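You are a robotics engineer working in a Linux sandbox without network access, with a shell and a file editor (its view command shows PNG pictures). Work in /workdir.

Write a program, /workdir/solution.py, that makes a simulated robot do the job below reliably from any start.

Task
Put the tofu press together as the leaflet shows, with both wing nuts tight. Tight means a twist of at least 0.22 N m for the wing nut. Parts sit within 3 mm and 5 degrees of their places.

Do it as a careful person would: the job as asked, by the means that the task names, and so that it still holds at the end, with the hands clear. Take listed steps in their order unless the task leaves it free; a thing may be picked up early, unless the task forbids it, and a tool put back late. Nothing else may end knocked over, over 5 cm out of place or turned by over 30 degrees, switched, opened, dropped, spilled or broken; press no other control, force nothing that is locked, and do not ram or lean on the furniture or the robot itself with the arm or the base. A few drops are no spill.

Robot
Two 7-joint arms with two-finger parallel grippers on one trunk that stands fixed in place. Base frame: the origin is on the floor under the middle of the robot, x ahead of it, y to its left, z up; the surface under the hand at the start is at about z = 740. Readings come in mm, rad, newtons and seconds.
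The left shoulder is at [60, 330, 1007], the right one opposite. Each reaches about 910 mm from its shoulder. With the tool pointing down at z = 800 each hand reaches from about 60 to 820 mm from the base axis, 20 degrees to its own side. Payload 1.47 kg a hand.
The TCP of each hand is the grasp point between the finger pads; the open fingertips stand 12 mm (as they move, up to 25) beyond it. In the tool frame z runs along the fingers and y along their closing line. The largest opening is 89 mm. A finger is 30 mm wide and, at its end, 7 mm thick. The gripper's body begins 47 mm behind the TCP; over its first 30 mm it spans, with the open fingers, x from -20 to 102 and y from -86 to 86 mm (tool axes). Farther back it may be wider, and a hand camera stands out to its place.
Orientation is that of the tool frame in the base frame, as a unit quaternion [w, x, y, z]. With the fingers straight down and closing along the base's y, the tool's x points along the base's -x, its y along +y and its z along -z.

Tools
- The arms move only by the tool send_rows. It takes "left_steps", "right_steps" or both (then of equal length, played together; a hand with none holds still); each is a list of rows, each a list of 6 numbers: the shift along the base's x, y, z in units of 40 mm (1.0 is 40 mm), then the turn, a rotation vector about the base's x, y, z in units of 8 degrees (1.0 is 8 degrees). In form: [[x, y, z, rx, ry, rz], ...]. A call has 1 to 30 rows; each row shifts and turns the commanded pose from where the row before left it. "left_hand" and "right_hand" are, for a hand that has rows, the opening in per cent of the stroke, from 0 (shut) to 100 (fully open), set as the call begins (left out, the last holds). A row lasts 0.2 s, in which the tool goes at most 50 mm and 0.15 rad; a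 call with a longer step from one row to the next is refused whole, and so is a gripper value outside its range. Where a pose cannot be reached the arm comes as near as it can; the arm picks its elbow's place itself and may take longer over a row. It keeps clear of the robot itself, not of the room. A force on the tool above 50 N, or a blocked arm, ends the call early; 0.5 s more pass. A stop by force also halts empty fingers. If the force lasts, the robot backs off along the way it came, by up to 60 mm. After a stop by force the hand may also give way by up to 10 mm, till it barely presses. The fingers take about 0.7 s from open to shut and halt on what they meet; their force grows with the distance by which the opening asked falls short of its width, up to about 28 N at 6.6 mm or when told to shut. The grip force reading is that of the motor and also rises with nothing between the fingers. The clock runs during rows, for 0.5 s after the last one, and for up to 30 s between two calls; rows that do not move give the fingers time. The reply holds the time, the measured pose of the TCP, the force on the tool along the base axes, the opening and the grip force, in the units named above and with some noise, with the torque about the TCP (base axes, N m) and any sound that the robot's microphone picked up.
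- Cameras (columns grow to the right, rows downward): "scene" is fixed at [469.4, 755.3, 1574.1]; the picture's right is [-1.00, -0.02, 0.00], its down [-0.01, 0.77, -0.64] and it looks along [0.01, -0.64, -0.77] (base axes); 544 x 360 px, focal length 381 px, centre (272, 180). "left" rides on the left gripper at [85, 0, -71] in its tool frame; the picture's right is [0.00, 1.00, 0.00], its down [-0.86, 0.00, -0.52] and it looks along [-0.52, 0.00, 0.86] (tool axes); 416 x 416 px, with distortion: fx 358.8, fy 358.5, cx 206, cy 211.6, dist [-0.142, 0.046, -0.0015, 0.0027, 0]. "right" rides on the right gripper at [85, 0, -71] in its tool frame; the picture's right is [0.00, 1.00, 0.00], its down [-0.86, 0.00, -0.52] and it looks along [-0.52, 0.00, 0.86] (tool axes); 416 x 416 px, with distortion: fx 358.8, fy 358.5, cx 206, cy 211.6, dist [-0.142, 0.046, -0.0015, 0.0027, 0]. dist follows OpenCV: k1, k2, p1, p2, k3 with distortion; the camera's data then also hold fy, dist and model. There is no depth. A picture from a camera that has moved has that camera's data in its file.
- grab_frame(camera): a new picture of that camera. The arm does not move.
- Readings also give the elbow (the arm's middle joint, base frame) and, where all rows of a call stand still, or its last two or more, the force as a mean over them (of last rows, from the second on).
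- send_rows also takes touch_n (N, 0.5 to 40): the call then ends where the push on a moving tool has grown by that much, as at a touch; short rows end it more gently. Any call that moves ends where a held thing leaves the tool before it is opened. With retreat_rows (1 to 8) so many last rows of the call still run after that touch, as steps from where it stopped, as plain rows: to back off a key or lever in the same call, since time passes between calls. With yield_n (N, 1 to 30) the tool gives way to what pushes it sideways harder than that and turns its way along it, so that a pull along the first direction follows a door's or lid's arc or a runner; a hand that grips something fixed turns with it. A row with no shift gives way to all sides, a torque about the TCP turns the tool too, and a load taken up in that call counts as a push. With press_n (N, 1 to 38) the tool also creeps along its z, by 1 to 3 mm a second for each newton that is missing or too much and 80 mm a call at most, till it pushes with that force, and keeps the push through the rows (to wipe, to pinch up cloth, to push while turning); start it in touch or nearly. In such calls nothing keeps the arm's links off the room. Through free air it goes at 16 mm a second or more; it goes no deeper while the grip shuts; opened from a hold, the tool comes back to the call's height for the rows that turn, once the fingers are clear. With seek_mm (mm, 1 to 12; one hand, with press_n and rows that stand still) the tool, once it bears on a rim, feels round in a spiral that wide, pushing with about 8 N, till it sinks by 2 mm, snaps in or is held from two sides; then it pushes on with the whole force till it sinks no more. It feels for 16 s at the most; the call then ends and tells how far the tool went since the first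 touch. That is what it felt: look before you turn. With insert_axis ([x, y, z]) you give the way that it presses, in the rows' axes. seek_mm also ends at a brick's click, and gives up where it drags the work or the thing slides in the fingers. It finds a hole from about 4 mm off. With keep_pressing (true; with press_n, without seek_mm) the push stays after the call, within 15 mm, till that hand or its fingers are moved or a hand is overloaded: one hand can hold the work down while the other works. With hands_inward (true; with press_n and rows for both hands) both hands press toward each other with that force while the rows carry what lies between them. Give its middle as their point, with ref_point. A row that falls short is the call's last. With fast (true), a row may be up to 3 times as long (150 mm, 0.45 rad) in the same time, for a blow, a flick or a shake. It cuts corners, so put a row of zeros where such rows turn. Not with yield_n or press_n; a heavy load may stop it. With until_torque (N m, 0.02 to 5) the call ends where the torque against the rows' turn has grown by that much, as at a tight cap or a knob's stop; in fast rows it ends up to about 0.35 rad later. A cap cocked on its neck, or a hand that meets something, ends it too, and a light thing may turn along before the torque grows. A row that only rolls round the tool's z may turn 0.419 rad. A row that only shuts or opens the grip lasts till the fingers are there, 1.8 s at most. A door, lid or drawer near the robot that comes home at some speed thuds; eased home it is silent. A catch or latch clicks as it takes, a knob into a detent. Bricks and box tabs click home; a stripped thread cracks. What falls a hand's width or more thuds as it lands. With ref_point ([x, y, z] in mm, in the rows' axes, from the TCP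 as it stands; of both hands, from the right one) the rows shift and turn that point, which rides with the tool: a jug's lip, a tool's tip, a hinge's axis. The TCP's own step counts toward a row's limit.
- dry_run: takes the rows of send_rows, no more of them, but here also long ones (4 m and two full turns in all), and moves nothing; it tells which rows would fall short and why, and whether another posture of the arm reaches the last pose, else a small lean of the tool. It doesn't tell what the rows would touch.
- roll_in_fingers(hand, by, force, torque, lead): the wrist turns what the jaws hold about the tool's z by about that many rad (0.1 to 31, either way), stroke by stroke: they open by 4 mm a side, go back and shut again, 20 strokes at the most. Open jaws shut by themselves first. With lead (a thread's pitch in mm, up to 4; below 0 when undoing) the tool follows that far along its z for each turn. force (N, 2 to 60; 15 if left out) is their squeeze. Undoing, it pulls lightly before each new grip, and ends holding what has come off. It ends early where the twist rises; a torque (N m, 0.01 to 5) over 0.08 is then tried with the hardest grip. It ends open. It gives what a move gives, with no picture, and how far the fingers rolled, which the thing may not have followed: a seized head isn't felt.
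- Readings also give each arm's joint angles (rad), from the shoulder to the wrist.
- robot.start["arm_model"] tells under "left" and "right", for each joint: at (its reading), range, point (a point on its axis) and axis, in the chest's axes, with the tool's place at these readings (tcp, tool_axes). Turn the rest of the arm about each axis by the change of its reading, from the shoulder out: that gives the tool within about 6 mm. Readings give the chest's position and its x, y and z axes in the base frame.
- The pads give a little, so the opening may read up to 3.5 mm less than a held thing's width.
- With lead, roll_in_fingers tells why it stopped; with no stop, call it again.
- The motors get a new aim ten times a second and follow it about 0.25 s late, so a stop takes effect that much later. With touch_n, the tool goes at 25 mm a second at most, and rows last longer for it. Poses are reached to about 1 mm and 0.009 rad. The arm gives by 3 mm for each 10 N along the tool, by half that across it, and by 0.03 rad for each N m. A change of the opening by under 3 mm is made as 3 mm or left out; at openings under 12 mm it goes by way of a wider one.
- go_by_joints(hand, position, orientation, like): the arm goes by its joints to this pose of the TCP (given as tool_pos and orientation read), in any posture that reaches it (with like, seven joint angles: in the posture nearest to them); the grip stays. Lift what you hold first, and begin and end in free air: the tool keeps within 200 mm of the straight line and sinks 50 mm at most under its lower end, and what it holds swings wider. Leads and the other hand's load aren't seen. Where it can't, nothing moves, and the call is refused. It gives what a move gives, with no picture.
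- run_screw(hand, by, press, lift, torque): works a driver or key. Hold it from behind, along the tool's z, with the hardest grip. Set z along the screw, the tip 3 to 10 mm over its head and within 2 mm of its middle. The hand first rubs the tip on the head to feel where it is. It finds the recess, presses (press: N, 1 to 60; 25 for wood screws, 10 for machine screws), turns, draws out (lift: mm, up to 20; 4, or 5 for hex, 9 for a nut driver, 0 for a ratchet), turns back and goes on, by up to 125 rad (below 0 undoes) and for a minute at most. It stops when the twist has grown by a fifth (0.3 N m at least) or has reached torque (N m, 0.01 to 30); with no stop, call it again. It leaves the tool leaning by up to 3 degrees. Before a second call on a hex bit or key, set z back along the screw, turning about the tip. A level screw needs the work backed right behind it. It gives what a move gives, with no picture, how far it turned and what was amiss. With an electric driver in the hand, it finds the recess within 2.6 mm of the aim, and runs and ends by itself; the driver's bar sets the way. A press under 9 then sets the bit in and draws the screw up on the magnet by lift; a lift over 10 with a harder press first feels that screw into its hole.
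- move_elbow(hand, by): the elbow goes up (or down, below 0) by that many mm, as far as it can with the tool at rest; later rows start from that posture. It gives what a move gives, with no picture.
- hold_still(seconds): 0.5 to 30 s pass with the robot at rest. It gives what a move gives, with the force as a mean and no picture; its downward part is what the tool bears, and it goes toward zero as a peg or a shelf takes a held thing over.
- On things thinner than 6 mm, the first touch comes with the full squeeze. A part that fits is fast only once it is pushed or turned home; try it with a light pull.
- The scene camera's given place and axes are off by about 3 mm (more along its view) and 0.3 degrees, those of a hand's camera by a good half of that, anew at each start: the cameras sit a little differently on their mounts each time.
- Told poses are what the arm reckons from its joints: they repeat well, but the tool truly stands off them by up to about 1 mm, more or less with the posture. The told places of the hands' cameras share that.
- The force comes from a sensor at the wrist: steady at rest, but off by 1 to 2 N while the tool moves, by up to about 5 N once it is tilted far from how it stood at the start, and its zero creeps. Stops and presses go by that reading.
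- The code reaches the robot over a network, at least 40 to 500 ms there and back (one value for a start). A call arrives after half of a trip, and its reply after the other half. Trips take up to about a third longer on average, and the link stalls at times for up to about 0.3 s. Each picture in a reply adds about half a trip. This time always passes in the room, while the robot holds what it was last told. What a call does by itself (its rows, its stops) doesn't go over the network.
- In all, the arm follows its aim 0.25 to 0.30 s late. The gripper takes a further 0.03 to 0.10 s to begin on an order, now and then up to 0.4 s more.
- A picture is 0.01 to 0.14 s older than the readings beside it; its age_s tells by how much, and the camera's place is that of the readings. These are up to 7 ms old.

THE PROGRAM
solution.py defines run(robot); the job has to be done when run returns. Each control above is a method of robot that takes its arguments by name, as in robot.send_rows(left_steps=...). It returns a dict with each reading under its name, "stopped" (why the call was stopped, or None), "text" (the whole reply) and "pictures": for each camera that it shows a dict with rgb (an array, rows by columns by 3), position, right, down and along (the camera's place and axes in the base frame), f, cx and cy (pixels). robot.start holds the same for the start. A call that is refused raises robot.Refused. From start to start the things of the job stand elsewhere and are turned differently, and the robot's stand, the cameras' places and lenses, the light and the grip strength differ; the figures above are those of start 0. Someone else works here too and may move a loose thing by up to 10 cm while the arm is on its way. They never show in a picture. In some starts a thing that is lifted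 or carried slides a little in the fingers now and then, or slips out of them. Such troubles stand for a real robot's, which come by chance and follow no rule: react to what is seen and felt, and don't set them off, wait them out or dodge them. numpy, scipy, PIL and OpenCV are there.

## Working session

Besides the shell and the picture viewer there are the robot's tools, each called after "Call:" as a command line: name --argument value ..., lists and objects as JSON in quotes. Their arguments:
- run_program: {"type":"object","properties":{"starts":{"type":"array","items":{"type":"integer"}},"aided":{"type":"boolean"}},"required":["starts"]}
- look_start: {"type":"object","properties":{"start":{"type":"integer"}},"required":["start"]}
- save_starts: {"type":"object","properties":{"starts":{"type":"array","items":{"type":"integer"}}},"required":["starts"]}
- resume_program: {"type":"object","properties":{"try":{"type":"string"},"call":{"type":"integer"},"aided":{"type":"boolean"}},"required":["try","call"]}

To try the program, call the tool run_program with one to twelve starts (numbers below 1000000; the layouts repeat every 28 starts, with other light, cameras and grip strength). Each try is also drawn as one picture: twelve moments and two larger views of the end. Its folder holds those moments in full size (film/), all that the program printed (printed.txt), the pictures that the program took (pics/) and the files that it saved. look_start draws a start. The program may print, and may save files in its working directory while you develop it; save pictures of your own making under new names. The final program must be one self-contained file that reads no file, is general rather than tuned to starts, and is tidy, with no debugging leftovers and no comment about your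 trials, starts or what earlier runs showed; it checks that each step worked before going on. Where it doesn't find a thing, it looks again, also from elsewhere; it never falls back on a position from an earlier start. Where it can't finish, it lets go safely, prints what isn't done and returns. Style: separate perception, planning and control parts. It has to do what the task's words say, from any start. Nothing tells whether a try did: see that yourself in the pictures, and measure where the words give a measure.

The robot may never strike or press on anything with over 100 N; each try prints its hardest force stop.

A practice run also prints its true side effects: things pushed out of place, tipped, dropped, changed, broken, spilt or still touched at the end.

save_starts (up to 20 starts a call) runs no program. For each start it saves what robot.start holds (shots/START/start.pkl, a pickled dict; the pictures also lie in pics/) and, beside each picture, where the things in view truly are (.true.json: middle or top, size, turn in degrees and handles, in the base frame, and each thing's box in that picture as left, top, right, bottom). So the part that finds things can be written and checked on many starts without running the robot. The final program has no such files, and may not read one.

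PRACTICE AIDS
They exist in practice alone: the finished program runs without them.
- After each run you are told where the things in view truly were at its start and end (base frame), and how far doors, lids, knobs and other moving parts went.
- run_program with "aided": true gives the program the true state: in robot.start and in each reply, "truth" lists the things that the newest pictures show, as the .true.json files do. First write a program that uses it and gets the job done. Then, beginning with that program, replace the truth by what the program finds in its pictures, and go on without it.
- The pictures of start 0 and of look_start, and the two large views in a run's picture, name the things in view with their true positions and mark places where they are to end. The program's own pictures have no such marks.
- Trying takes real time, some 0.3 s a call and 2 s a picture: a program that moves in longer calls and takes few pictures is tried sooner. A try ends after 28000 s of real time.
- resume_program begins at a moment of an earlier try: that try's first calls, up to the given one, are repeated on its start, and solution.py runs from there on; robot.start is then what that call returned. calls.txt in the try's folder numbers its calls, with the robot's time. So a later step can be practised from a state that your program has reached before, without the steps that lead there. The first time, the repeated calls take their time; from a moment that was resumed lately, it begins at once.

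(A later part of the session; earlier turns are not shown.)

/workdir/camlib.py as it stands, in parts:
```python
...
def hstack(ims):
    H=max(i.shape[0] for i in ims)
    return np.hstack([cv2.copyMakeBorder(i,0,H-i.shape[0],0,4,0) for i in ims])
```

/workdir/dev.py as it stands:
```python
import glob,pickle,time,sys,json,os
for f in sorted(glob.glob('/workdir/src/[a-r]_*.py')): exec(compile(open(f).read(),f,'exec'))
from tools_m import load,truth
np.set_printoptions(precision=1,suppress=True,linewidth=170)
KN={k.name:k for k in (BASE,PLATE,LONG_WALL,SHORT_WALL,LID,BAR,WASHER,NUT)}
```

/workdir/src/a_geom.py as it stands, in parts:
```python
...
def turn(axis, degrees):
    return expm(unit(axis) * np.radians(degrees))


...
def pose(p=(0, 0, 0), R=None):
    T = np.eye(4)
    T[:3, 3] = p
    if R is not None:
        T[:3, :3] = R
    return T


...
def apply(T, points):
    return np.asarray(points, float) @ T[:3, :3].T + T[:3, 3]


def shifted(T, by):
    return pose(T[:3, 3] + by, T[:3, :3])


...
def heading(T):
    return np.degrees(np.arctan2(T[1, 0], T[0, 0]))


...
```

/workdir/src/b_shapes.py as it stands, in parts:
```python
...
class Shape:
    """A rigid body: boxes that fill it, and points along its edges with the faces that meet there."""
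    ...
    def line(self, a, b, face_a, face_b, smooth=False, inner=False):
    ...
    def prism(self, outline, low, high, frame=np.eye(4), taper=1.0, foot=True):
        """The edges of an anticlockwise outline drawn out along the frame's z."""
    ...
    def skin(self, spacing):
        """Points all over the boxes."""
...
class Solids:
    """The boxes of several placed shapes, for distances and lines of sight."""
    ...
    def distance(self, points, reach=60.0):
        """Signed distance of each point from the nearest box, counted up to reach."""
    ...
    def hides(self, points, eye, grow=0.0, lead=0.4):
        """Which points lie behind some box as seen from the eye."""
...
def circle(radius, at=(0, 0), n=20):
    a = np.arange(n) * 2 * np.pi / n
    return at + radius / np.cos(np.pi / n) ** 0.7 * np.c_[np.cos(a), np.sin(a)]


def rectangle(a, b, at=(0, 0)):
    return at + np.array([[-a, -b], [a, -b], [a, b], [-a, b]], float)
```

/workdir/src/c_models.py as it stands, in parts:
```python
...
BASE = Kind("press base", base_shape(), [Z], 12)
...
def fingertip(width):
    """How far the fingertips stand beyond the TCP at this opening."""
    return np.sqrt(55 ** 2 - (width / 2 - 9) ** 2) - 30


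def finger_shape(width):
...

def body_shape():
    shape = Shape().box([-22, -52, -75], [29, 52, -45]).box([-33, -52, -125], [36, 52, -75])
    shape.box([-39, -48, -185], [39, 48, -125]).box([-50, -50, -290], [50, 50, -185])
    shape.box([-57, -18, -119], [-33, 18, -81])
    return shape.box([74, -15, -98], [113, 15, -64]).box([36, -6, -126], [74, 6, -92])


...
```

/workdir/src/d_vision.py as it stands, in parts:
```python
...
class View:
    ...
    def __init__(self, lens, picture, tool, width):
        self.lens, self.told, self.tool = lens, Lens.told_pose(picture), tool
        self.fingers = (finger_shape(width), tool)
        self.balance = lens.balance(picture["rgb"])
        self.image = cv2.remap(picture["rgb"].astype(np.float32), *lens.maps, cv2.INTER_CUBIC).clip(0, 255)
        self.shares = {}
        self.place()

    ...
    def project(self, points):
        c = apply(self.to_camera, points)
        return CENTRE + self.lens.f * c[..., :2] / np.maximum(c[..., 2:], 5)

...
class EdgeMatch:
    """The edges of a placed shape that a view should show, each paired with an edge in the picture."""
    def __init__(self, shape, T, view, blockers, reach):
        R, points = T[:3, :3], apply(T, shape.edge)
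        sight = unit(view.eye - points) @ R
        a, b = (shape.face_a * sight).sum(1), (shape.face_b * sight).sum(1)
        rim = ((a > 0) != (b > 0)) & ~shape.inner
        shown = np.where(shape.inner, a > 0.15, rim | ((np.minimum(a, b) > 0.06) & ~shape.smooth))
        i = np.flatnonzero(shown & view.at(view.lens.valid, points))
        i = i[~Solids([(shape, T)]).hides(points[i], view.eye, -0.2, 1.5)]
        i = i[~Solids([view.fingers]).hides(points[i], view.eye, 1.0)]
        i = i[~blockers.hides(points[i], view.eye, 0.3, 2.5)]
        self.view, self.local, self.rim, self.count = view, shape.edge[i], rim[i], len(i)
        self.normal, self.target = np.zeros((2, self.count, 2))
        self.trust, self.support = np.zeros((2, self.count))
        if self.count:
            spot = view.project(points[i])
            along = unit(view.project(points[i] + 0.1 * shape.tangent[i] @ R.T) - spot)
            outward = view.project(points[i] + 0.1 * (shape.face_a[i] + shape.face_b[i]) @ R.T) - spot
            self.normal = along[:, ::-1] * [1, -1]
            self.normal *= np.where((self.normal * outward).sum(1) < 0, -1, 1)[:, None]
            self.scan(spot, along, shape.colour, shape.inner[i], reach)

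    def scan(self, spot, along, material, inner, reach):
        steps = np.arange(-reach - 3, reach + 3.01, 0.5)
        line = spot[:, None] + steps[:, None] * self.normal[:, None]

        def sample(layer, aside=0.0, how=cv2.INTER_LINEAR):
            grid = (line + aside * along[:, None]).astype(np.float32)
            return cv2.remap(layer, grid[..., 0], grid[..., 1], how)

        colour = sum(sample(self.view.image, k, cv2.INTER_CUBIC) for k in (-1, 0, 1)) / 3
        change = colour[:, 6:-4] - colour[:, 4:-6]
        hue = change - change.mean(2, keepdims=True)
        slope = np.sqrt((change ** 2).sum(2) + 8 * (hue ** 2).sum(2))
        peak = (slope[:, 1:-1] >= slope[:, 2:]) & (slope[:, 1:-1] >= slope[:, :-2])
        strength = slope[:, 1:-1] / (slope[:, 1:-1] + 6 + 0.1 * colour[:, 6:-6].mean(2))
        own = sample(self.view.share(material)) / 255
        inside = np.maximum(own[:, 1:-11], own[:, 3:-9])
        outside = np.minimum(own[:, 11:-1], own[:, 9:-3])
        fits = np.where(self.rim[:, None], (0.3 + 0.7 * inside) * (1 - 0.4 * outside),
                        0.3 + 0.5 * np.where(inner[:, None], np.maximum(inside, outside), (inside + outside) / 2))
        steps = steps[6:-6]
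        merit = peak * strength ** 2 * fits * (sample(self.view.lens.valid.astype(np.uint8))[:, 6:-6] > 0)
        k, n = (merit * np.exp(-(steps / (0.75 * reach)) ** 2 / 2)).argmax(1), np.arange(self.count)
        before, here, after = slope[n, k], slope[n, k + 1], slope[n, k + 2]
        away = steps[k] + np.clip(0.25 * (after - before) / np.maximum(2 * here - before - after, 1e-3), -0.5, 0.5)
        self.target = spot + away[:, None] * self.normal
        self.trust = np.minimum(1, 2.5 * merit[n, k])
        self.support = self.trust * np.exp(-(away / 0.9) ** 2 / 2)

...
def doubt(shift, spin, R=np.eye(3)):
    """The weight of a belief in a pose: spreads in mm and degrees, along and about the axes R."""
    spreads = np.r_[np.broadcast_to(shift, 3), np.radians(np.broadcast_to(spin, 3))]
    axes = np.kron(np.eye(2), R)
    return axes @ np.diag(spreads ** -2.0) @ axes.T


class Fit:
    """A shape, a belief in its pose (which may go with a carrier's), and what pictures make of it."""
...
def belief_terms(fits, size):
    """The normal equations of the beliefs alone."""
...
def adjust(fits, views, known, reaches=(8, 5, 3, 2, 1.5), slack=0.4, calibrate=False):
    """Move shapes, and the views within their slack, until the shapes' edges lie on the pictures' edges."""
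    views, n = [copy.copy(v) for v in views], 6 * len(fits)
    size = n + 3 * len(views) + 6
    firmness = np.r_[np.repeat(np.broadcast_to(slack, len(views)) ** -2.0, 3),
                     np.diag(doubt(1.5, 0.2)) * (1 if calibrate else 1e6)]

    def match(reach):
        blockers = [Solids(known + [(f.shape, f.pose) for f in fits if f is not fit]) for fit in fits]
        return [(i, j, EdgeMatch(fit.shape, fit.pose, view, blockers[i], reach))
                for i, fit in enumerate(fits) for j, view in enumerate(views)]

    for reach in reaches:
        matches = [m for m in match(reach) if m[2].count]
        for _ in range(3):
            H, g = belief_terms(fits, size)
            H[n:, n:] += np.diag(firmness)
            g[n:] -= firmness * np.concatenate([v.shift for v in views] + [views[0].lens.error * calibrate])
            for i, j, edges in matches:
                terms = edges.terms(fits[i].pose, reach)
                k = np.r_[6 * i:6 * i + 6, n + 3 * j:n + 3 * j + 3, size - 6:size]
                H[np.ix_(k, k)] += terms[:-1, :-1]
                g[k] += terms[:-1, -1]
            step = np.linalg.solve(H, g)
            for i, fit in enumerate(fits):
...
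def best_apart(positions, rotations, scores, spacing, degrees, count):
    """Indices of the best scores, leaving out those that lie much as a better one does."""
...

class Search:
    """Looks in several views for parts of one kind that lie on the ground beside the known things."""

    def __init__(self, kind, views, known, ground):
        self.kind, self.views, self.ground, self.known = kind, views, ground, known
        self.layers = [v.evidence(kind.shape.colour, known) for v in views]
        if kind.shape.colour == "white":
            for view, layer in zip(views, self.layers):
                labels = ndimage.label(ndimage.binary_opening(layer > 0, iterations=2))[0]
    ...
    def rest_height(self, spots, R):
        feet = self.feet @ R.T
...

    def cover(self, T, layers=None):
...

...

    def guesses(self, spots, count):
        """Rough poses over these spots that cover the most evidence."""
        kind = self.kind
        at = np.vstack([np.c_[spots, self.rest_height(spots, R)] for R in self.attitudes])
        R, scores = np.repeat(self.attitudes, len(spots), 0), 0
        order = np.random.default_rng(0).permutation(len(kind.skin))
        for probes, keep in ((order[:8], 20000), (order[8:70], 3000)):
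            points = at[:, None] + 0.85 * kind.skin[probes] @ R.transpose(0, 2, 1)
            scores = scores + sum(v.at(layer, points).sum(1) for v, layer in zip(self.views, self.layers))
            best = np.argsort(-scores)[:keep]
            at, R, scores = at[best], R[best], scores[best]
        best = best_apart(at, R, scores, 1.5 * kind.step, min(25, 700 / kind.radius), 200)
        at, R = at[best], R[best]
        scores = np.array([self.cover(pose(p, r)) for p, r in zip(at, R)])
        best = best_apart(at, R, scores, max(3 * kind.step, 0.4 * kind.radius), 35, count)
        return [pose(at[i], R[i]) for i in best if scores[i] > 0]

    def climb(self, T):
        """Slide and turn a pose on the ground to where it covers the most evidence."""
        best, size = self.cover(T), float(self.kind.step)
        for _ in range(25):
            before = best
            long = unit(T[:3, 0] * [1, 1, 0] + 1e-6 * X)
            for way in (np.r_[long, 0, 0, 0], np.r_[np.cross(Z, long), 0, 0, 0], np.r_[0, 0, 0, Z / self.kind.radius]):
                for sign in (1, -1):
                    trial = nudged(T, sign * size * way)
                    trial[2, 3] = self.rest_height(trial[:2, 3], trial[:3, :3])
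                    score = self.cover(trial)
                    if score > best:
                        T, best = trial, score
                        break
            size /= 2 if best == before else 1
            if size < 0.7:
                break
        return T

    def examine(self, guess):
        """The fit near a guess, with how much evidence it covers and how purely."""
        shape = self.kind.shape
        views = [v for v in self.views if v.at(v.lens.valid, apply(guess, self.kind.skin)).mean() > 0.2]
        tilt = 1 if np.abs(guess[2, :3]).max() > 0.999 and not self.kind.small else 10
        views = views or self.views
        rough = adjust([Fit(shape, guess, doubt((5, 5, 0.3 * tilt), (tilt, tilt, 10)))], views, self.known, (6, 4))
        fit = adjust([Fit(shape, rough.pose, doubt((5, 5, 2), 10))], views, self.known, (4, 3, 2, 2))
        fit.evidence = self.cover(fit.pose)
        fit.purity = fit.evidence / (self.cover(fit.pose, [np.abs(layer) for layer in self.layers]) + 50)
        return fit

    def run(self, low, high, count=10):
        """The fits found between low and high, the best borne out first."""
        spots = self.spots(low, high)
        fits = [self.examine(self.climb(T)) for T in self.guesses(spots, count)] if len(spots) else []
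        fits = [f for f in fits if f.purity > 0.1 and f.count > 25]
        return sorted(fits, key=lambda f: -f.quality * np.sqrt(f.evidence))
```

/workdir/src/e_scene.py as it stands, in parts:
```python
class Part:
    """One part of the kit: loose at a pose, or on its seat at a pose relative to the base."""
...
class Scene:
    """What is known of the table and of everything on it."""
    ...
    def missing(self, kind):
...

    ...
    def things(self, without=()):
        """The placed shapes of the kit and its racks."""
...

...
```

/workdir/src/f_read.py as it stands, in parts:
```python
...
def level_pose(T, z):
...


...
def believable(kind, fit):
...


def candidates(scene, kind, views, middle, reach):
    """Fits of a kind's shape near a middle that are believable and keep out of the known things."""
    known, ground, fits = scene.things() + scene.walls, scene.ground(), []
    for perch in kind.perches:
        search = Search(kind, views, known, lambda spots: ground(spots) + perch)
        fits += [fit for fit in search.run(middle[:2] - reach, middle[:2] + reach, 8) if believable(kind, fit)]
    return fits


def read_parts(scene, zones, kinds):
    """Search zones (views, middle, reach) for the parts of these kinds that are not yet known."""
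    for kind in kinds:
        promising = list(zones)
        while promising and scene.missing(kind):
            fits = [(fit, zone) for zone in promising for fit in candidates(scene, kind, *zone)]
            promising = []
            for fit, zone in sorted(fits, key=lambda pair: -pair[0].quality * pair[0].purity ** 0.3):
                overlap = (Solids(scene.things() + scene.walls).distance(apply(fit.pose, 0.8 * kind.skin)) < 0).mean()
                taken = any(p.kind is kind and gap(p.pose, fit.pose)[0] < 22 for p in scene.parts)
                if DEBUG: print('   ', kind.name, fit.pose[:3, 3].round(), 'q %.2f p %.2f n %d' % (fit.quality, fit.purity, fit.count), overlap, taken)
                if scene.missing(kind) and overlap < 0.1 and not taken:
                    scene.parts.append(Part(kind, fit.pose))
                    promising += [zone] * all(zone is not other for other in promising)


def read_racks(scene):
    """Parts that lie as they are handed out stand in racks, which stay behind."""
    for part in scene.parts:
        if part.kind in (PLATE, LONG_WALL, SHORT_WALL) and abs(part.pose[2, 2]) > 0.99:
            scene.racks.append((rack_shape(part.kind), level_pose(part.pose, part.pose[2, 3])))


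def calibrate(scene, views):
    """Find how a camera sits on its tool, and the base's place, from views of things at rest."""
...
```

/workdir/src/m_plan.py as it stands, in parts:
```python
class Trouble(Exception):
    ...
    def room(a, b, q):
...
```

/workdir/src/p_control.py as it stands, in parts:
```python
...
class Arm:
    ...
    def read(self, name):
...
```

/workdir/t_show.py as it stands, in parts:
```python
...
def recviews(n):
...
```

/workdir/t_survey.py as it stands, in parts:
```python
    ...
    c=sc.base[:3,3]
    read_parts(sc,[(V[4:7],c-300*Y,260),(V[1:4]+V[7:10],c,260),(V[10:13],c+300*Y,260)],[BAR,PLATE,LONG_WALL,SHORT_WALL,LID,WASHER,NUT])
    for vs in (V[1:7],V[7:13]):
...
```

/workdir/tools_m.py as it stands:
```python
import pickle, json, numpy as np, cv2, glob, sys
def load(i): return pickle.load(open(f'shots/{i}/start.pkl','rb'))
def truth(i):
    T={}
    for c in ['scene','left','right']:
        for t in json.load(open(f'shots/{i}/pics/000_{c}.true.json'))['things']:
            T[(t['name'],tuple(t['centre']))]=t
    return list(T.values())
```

```bash
cd /workdir && cat > t_fing.py <<'E'
from t_show import *
ims=[]
for n,i in ((55,2),(38,8)):
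    v=recviews(n)[i]; w=88.9; tip=fingertip(w)
    sh=Shape('black',1.5)
    for k in(-1,1): sh.prism(rectangle(15.5,3.5,(0,k*(w/2+3.5))),tip-40,tip)
    im=cv2.resize((255*(v.image/255)**0.6)[...,::-1].astype(np.uint8),None,fx=4,fy=4,interpolation=cv2.INTER_CUBIC)
    for u in v.project(apply(v.tool,sh.edge)): cv2.circle(im,tuple(((u+.5)*4-.5).round().astype(int)),1,(0,0,255),-1)
    ims.append(np.hstack([im[1150:1800,:560],im[1150:1800,-560:]]))
cv2.imwrite('tmp/m.png',cv2.resize(np.vstack(ims),None,fx=.8,fy=.8,interpolation=cv2.INTER_AREA))
E
python t_fing.py
```

```text
(no output)
```

View /workdir/tmp/m.png

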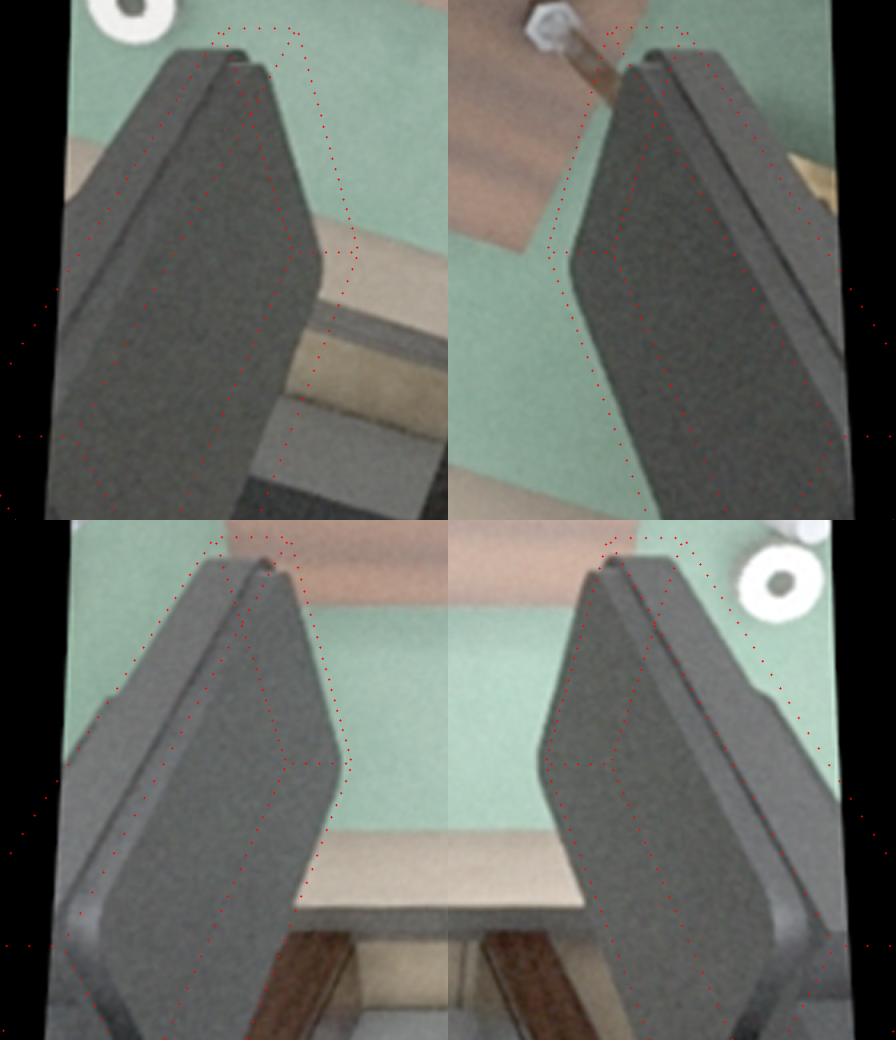

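```bash
cd /workdir && python - <<'E'
s=open('src/c_models.py').read()
s=s.replace('''def body_shape():''','''def pad_outline(width):
    """The edges of the open fingers that their camera sees against the room."""
    shape, w, tip = Shape("black", 1.5), width / 2, fingertip(width)
    for k in (-1, 1):
        shape.line(np.array([11, k * w, tip - PAD[0]]), np.array([-10, k * w, tip - PAD[0]]), -k * Y, Z)
        shape.line(np.array([-PAD[1], k * w, tip - 6]), np.array([-PAD[1], k * w, tip - 26]), -k * Y, -X)
        for _ in range(4):
            shape.line(np.array([PAD[2], k * (w + 2.5), tip]), np.array([PAD[2], k * (w + 5.5), tip]), X, Z)
    return shape


PAD = [1.0, 14.5, 14.3]


def body_shape():''')
open('src/c_models.py','w').write(s)
s=open('src/d_vision.py').read()
s=s.replace('''        i = i[~Solids([view.fingers]).hides(points[i], view.eye, 1.0)]
''','''        i = i[~Solids([view.fingers] * (shape.colour != "black")).hides(points[i], view.eye, 1.0)]
''')
s=s.replace('''        self.fingers = (finger_shape(width), tool)
''','''        self.fingers, self.pads = (finger_shape(width), tool), pad_outline(width)
''')
s=s.replace('''        for _ in range(3):
            H, g = belief_terms(fits, size)
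''','''        pads = [EdgeMatch(v.pads, shifted(v.tool, v.shift), v, Solids([]), 1.5 * reach) for v in views * calibrate]
        for _ in range(3):
            H, g = belief_terms(fits, size)
            for view, edges in zip(views, pads):
                terms = edges.terms(shifted(view.tool, view.shift), 1.5 * reach) / len(views)
                H[-6:, -6:] += terms[9:-1, 9:-1]
                g[-6:] += terms[9:-1, -1]
''')
s=s.replace("np.diag(doubt(1.5, 0.2))","np.diag(doubt((1.5, 1.5, 3), 0.2))")
open('src/d_vision.py','w').write(s)
E
cat > t_cal.py <<'E'
from t_show import *
import dev
if len(sys.argv)>1: dev.PAD[:]=map(float,sys.argv[1:4])
A=[]
for n in (0,2,32,35,38,44,49,52,55):
    V=recviews(n); b=np.array([t for t in truth(n%28) if t['name']=='press base'][0]['centre']); b[2]=776
    for vs in (V[1:4],V[7:10]):
        sc=Scene(); sc.base=level_pose(pose(b+[2,-2,0],turn(Z,90.5)),777); L=vs[0].lens
        F=calibrate(sc,vs); e1=L.error.copy(); be=F.pose[:3,3]-b
        for v in vs: v.pads=Shape('black')
        adjust([Fit(BASE.shape,pose(b,turn(Z,90)),doubt((1,1,.05),(.05,.05,.3)))],vs,[],(4,3,2,1.5),calibrate=True)
        d=L.mount[:3,:3]@(L.error-e1)[:3]
        A.append(np.r_[be,d]); print(n,'base',be,'%.2f'%(heading(F.pose)-90),'lens',e1[:3],np.degrees(e1[3:])*10,'tool diff',d,round(F.quality,2))
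np.set_printoptions(precision=2); print(np.mean(A,0),np.std(A,0))
E
python t_cal.py
```

```text
0 base [0.5 1.4 1.8] 0.27 lens [ 0.9 -1.2 -4.1] [1.2 0.2 0.1] tool diff [-0.1 -0.3  1.7] 0.95
0 base [ 2.  -0.4  0.2] 0.18 lens [0.1 1.6 2. ] [-1.5  0.1  1.6] tool diff [-0.  -0.2  0.2] 0.91
2 base [ 1.1 -0.2  0.5] 0.14 lens [-1.6 -1.2  2.4] [ 0.1 -0.6 -1.1] tool diff [-0.1  0.4  0.3] 0.94
2 base [ 1.6 -1.6  1.2] 0.10 lens [ 1.5 -1.2  1.3] [-2.  -0.4  0.3] tool diff [-1.2 -1.   1.5] 0.61
32 base [0.7 0.5 0.2] 0.00 lens [-0.8  1.   1.1] [-0.6  0.6  0.6] tool diff [0.1 0.  0.2] 0.94
32 base [ 0.9 -1.2  0.5] -0.05 lens [-0.8  0.1  1.4] [-1.2  2.3 -0.1] tool diff [0.1 0.8 0.4] 0.95
35 base [-1.4  0.3 -1.4] -0.28 lens [ 0.3 -1.3 -0. ] [-2.   0.8  1. ] tool diff [-0.3 -0.5 -1.6] 0.91
35 base [ 0.  -0.  -0.5] -0.15 lens [-0.8  1.4  0.4] [-1.7 -1.8  0.3] tool diff [-0.1 -0.3 -0.5] 0.93
38 base [ 0.  -0.5  0.1] 0.02 lens [ 0.1  0.7 -0.6] [-1.   1.   0.6] tool diff [ 0.1 -0.1  0.1] 0.94
38 base [-1.1  0.  -0.8] 0.00 lens [ 0.9  0.  -2. ] [-0.5  2.   1.3] tool diff [ 0.1 -0.3 -0.7] 0.88
44 base [-0.8  1.3 -0.3] -0.08 lens [-0.6 -0.5 -1.5] [-2.2  2.  -0.4] tool diff [-0.4  0.3 -0.4] 0.9
44 base [ 0.9  0.3 -0.5] -0.04 lens [-0.5 -0.   0.8] [ 0.7 -1.  -0.6] tool diff [-0.2  0.4 -0.6] 0.91
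49 base [ 0.3 -1.1 -0.2] -0.25 lens [-0.2 -0.3  2.3] [-1.2  0.8  0.5] tool diff [-0.2 -0.5 -0.4] 0.92
49 base [-0.7  0.6 -0.7] -0.08 lens [ 0.7 -0.2  0.8] [-1.5  1.3  0.2] tool diff [-0.2 -0.2 -0.7] 0.94
52 base [ 0.4 -0.7 -0.2] -0.01 lens [ 0.1 -0.2  2.1] [-0.3  0.4 -0.2] tool diff [-0.   0.2 -0.4] 0.9
52 base [-0.6  0.2 -0.3] 0.27 lens [-1.  -0.3  0.5] [0.5 1.5 0.9] tool diff [ 0.2  0.7 -0.3] 0.92
55 base [-0.   0.2 -0. ] -0.03 lens [0.5 0.  5.1] [-0.3 -0.3 -0.1] tool diff [-0.  -0.3 -0.3] 0.91
55 base [ 1.   0.6 -0.7] -0.03 lens [ 1.  -0.1  1.3] [-0.3  0.2  1. ] tool diff [-0.2 -0.6 -0.8] 0.93
[ 0.27 -0.01 -0.06 -0.13 -0.07 -0.11] [0.9  0.78 0.73 0.29 0.45 0.77]
```

```bash
cd /workdir && cat >> t_show.py <<'E'
def overlay(v,placed,sc=2,col=(0,0,255)):
    im=cv2.resize(v.image[...,::-1].astype(np.uint8),None,fx=sc,fy=sc,interpolation=cv2.INTER_CUBIC)
    for i,(sh,T) in enumerate(placed):
        m=EdgeMatch(sh,T,v,Solids(placed[:i]+placed[i+1:]),1.5)
        for u,s in zip(v.project(apply(T,m.local)),m.support): cv2.circle(im,tuple(((u+.5)*sc-.5).round().astype(int)),1,(0,255,0) if s>.5 else col,-1)
    return im
E
python - <<'E'
from t_show import *
V=recviews(2); vs=V[7:10]; sc=Scene(); sc.base=pose([650,0,776],turn(Z,90)); F=calibrate(sc,vs)
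cv2.imwrite('tmp/m.png',np.hstack([overlay(v,[(BASE.shape,F.pose)],1) for v in vs]))
E
```

```text
(no output)
```

View /workdir/tmp/m.png

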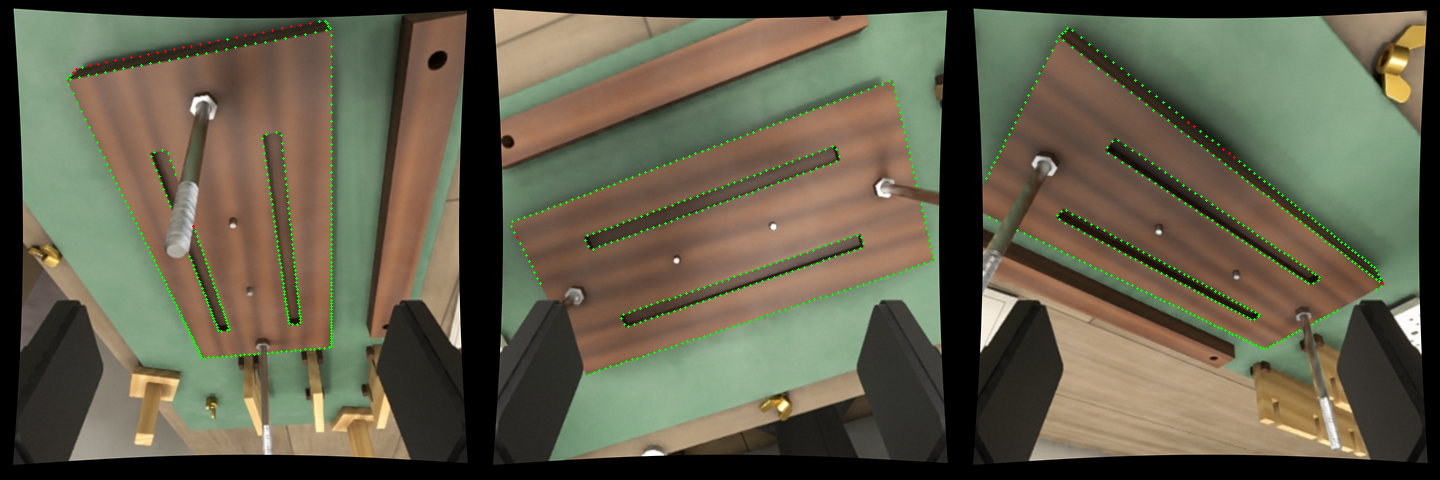

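```bash
cd /workdir && python - <<'E'
s=open('src/d_vision.py').read()
s=s.replace('''            self.scan(spot, along, shape.colour, shape.inner[i], reach)

    def scan(self, spot, along, material, inner, reach):
''','''            onto_a = ((view.project(points[i] - 0.1 * shape.face_b[i] @ R.T) - spot) * self.normal).sum(1)
            more_lit = (shape.face_a[i] - shape.face_b[i]) @ R[2]
            brighter = np.sign(onto_a * more_lit) * (np.abs(more_lit) > 0.5) * ~self.rim * (shape.colour != "brass")
            self.scan(spot, along, shape.colour, shape.inner[i], brighter, reach)

    def scan(self, spot, along, material, inner, brighter, reach):
        """Look across each edge for the best step in colour; faces that look up are the brighter ones."""
''')
s=s.replace('''        steps = steps[6:-6]
''','''        fits = fits * np.where(change[:, 1:-1].sum(2) * brighter[:, None] < 0, 0.35, 1)
        steps = steps[6:-6]
''')
a=s.index('    def guesses('); b=s.index('    def climb(')
s=s[:a]+'''    def guesses(self, spots, count):
        """Rough poses over these spots that cover the most evidence, no one place getting all of them."""
        kind = self.kind
        at = np.vstack([np.c_[spots, self.rest_height(spots, R)] for R in self.attitudes])
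        R, scores = np.repeat(self.attitudes, len(spots), 0), 0
        order = np.random.default_rng(0).permutation(len(kind.skin))
        for probes, each, keep in ((order[:8], 2500, 20000), (order[8:70], 400, 3000)):
            points = at[:, None] + 0.85 * kind.skin[probes] @ R.transpose(0, 2, 1)
            scores = scores + sum(v.at(layer, points).sum(1) for v, layer in zip(self.views, self.layers))
            best = leaders(at, scores, each)[:keep]
            at, R, scores = at[best], R[best], scores[best]
        best = best_apart(at, R, scores, 1.5 * kind.step, min(25, 700 / kind.radius), 600)
        best = best[leaders(at[best], scores[best], 40)[:200]]
        at, R = at[best], R[best]
        scores = np.array([self.cover(pose(p, r)) for p, r in zip(at, R)])
        best = best_apart(at, R, scores, max(3 * kind.step, 0.4 * kind.radius), 35, 60)
        best = best[leaders(at[best], scores[best], 5 if kind.small else 2)[:count]]
        return [pose(at[i], R[i]) for i in best if scores[i] > 0]

'''+s[b:]
s=s.replace('''class Search:''','''def leaders(positions, scores, each):
    """Indices of the best scores, with at most so many from each 50 mm square."""
    cells = (positions[:, :2] // 50) @ [1, 1000]
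    order = np.lexsort((-scores, cells))
    order = order[np.arange(len(order)) - np.searchsorted(cells[order], cells[order]) < each]
    return order[np.argsort(-scores[order])]


class Search:''')
s=s.replace('''        fit.evidence = self.cover(fit.pose)
        fit.purity = fit.evidence / (self.cover(fit.pose, [np.abs(layer) for layer in self.layers]) + 50)
        return fit
''','''        fit.purity = self.purity(fit.pose)
        return fit

    def purity(self, T):
        """How far the pixels that a part at T would cover have its colour, from -1 to 1."""
        return self.cover(T) / (self.cover(T, [np.abs(layer) for layer in self.layers]) + 120)
''').replace("with how much evidence it covers and how purely","with how purely it covers evidence").replace("-f.quality * np.sqrt(f.evidence)","-f.quality")
open('src/d_vision.py','w').write(s)
s=open('src/f_read.py').read()
a=s.index('def read_parts('); b=s.index('def read_racks(')
s=s[:a]+'''def read_parts(scene, zones, kinds):
    """Search zones (views, middle, reach) for the parts of these kinds that are not yet known."""
    count = None
    while count != len(scene.parts):
        count = len(scene.parts)
        for kind in filter(scene.missing, kinds):
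            fits = [(fit, zone[0]) for zone in zones for fit in candidates(scene, kind, *zone)]
            for fit, views in sorted(fits, key=lambda pair: -pair[0].quality * pair[0].purity ** 0.3):
                known = scene.things() + scene.walls
                if scene.missing(kind) and (Solids(known).distance(apply(fit.pose, 0.8 * kind.skin)) < 0).mean() < 0.1:
                    fit.purity = Search(kind, views, known, None).purity(fit.pose)
                    if DEBUG: print('   ', kind.name, fit.pose[:3, 3].round(), 'q %.2f p %.2f n %d' % (fit.quality, fit.purity, fit.count))
                    if believable(kind, fit):
                        scene.parts.append(Part(kind, fit.pose))


'''+s[b:]
s=s.replace("middle[:2] + reach, 8)","middle[:2] + reach, 10)")
open('src/f_read.py','w').write(s)
E
sed -i 's/\[BAR,PLATE,LONG_WALL,SHORT_WALL,LID,WASHER,NUT\]/[BAR,PLATE,LONG_WALL,LID,SHORT_WALL,WASHER,NUT]/; s/,.leaf.,\[(T.*for _,T in sc.walls\]//' t_survey.py
(python t_survey.py '[023]*' > tmp/a.txt 2>&1 &  python t_survey.py '[45]*' > tmp/b.txt 2>&1; wait); cat tmp/a.txt tmp/b.txt
```

```text
0 base err [0.5 1.4 1.8] [ 2.  -0.4  0.2] [0.5 1.2 1.3] [ 2.1 -0.2 -0.5] mat [1.6 0.6] 90.0 19s
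   13  bar 1.7/1/0.91 pla 1.7/1/0.72 lon 1.9/0/0.81 lon 1.9/0/0.75 lid 1.0/-0/0.70 lid 2.7/-1/0.67 sho 1.7/0/0.84 sho 1.7/0/0.80 sho 1.6/0/0.79 was 1.4/0/0.63 was 1.7/0/0.77 nut 1.2/2/0.64 nut 1.6/0/0.74
2 base err [ 1.1 -0.2  0.5] [-0.6  0.5 -0.1] [ 0.9 -0.4  0.6] [-0.5  0.4  0. ] mat [ 0.6 -0.3] 90.1 22s
   12  bar 0.7/0/0.93 pla 0.8/0/0.79 lon 0.4/0/0.80 lon 0.7/0/0.80 lid 0.8/0/0.74 lid 1.5/0/0.72 sho 1.0/0/0.82 sho 1.4/0/0.79 sho 1.0/0/0.78 was 0.5/0/0.79 nut 1.0/-0/0.65 nut 1.0/0/0.74
32 base err [0.7 0.5 0.2] [ 0.9 -1.1  0.5] [0.6 0.5 0.2] [ 0.8 -1.   0.5] mat [ 1.  -0.6] 90.0 21s
   13  bar 1.0/0/0.92 pla 1.4/0/0.88 lon 1.4/0/0.80 lon 1.4/0/0.79 lid 0.9/0/0.72 lid 0.7/0/0.70 sho 0.8/0/0.83 sho 0.8/0/0.80 sho 0.8/0/0.82 was 0.8/0/0.81 was 1.7/-1/0.66 nut 0.8/0/0.77 nut 1.0/0/0.68
35 base err [-1.4  0.3 -1.4] [ 0.  -0.  -0.5] [-1.3  0.4 -0.6] [-0.1 -0.  -0.5] mat [-0.5  0.2] 89.8 22s
   12  bar 1.1/0/0.93 pla 0.4/0/0.84 lon 0.6/0/0.85 lon 0.7/0/0.80 lid 1.0/0/0.75 lid 1.3/0/0.72 sho 1.3/0/0.82 sho 1.3/0/0.83 sho 1.4/0/0.82 was 1.2/-1/0.67 nut 1.7/0/0.76 nut 1.6/-0/0.67
38 base err [ 0.  -0.5  0.1] [-1.   0.  -1.3] [ 0.  -0.5 -0.1] [-1.  -0.  -1.1] mat [-0.  -0.2] 90.1 18s
   13  bar 0.9/0/0.95 pla 1.3/0/0.87 lon 1.3/0/0.82 lon 1.3/0/0.79 lid 1.3/0/0.75 lid 0.3/-1/0.72 sho 1.1/0/0.84 sho 1.0/0/0.84 sho 1.1/0/0.82 was 1.1/0/0.81 was 1.6/0/0.81 nut 1.2/1/0.82 nut 1.2/0/0.79
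44 base err [-0.8  1.3 -0.3] [ 1.   0.3 -0.9] [-0.7  1.2 -0.1] [ 0.7  0.3 -0.2] mat [-0.  1.] 89.9 17s
   13  bar 1.1/0/0.90 pla 0.9/0/0.84 lon 0.9/0/0.79 lon 1.3/0/0.78 lid 0.9/-1/0.74 lid 1.0/0/0.77 sho 1.2/0/0.84 sho 1.2/0/0.81 sho 1.1/0/0.80 was 0.9/0/0.80 was 3.1/23/0.43 nut 1.6/2/0.75 nut 1.3/0/0.74
49 base err [ 0.3 -1.1 -0.2] [-0.7  0.6 -0.9] [ 0.4 -0.9 -0.1] [-0.8  0.7 -0.8] mat [0.1 0.3] 90.0 18s
   13  bar 0.7/0/0.95 pla 1.0/1/0.84 lon 1.2/0/0.85 lon 1.3/0/0.85 lid 1.1/-1/0.75 lid 1.2/0/0.74 sho 1.3/0/0.87 sho 1.5/0/0.82 sho 1.0/0/0.81 was 0.8/0/0.83 was 0.3/1/0.75 nut 1.1/0/0.76 nut 2.1/2/0.67
52 base err [ 0.4 -0.7 -0.2] [-0.6  0.2 -0.3] [ 0.4 -0.7  0.2] [-0.5  0.  -1. ] mat [ 0.4 -0.6] 90.1 18s
   13  bar 0.4/0/0.95 pla 1.0/1/0.87 lon 0.8/0/0.81 lon 0.8/0/0.76 lid 1.1/0/0.75 lid 1.4/-1/0.69 sho 0.6/0/0.87 sho 1.0/0/0.83 sho 0.9/0/0.81 was 1.2/-0/0.75 was 0.8/0/0.79 nut 0.7/0/0.81 nut 0.7/-0/0.72
55 base err [-0.   0.2 -0. ] [ 1.   0.6 -0.7] [-0.   0.3  0. ] [ 1.   0.4 -0.9] mat [0.5 0.5] 90.0 19s
   13  bar 1.2/-0/0.90 pla 0.7/0/0.87 lon 0.8/0/0.84 lon 1.0/0/0.79 lid 0.8/0/0.75 lid 0.5/0/0.74 sho 0.5/0/0.82 sho 0.5/0/0.82 sho 0.5/0/0.83 was 0.7/0/0.84 was 1.0/0/0.81 nut 0.6/0/0.73 nut 1.0/-1/0.71
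```

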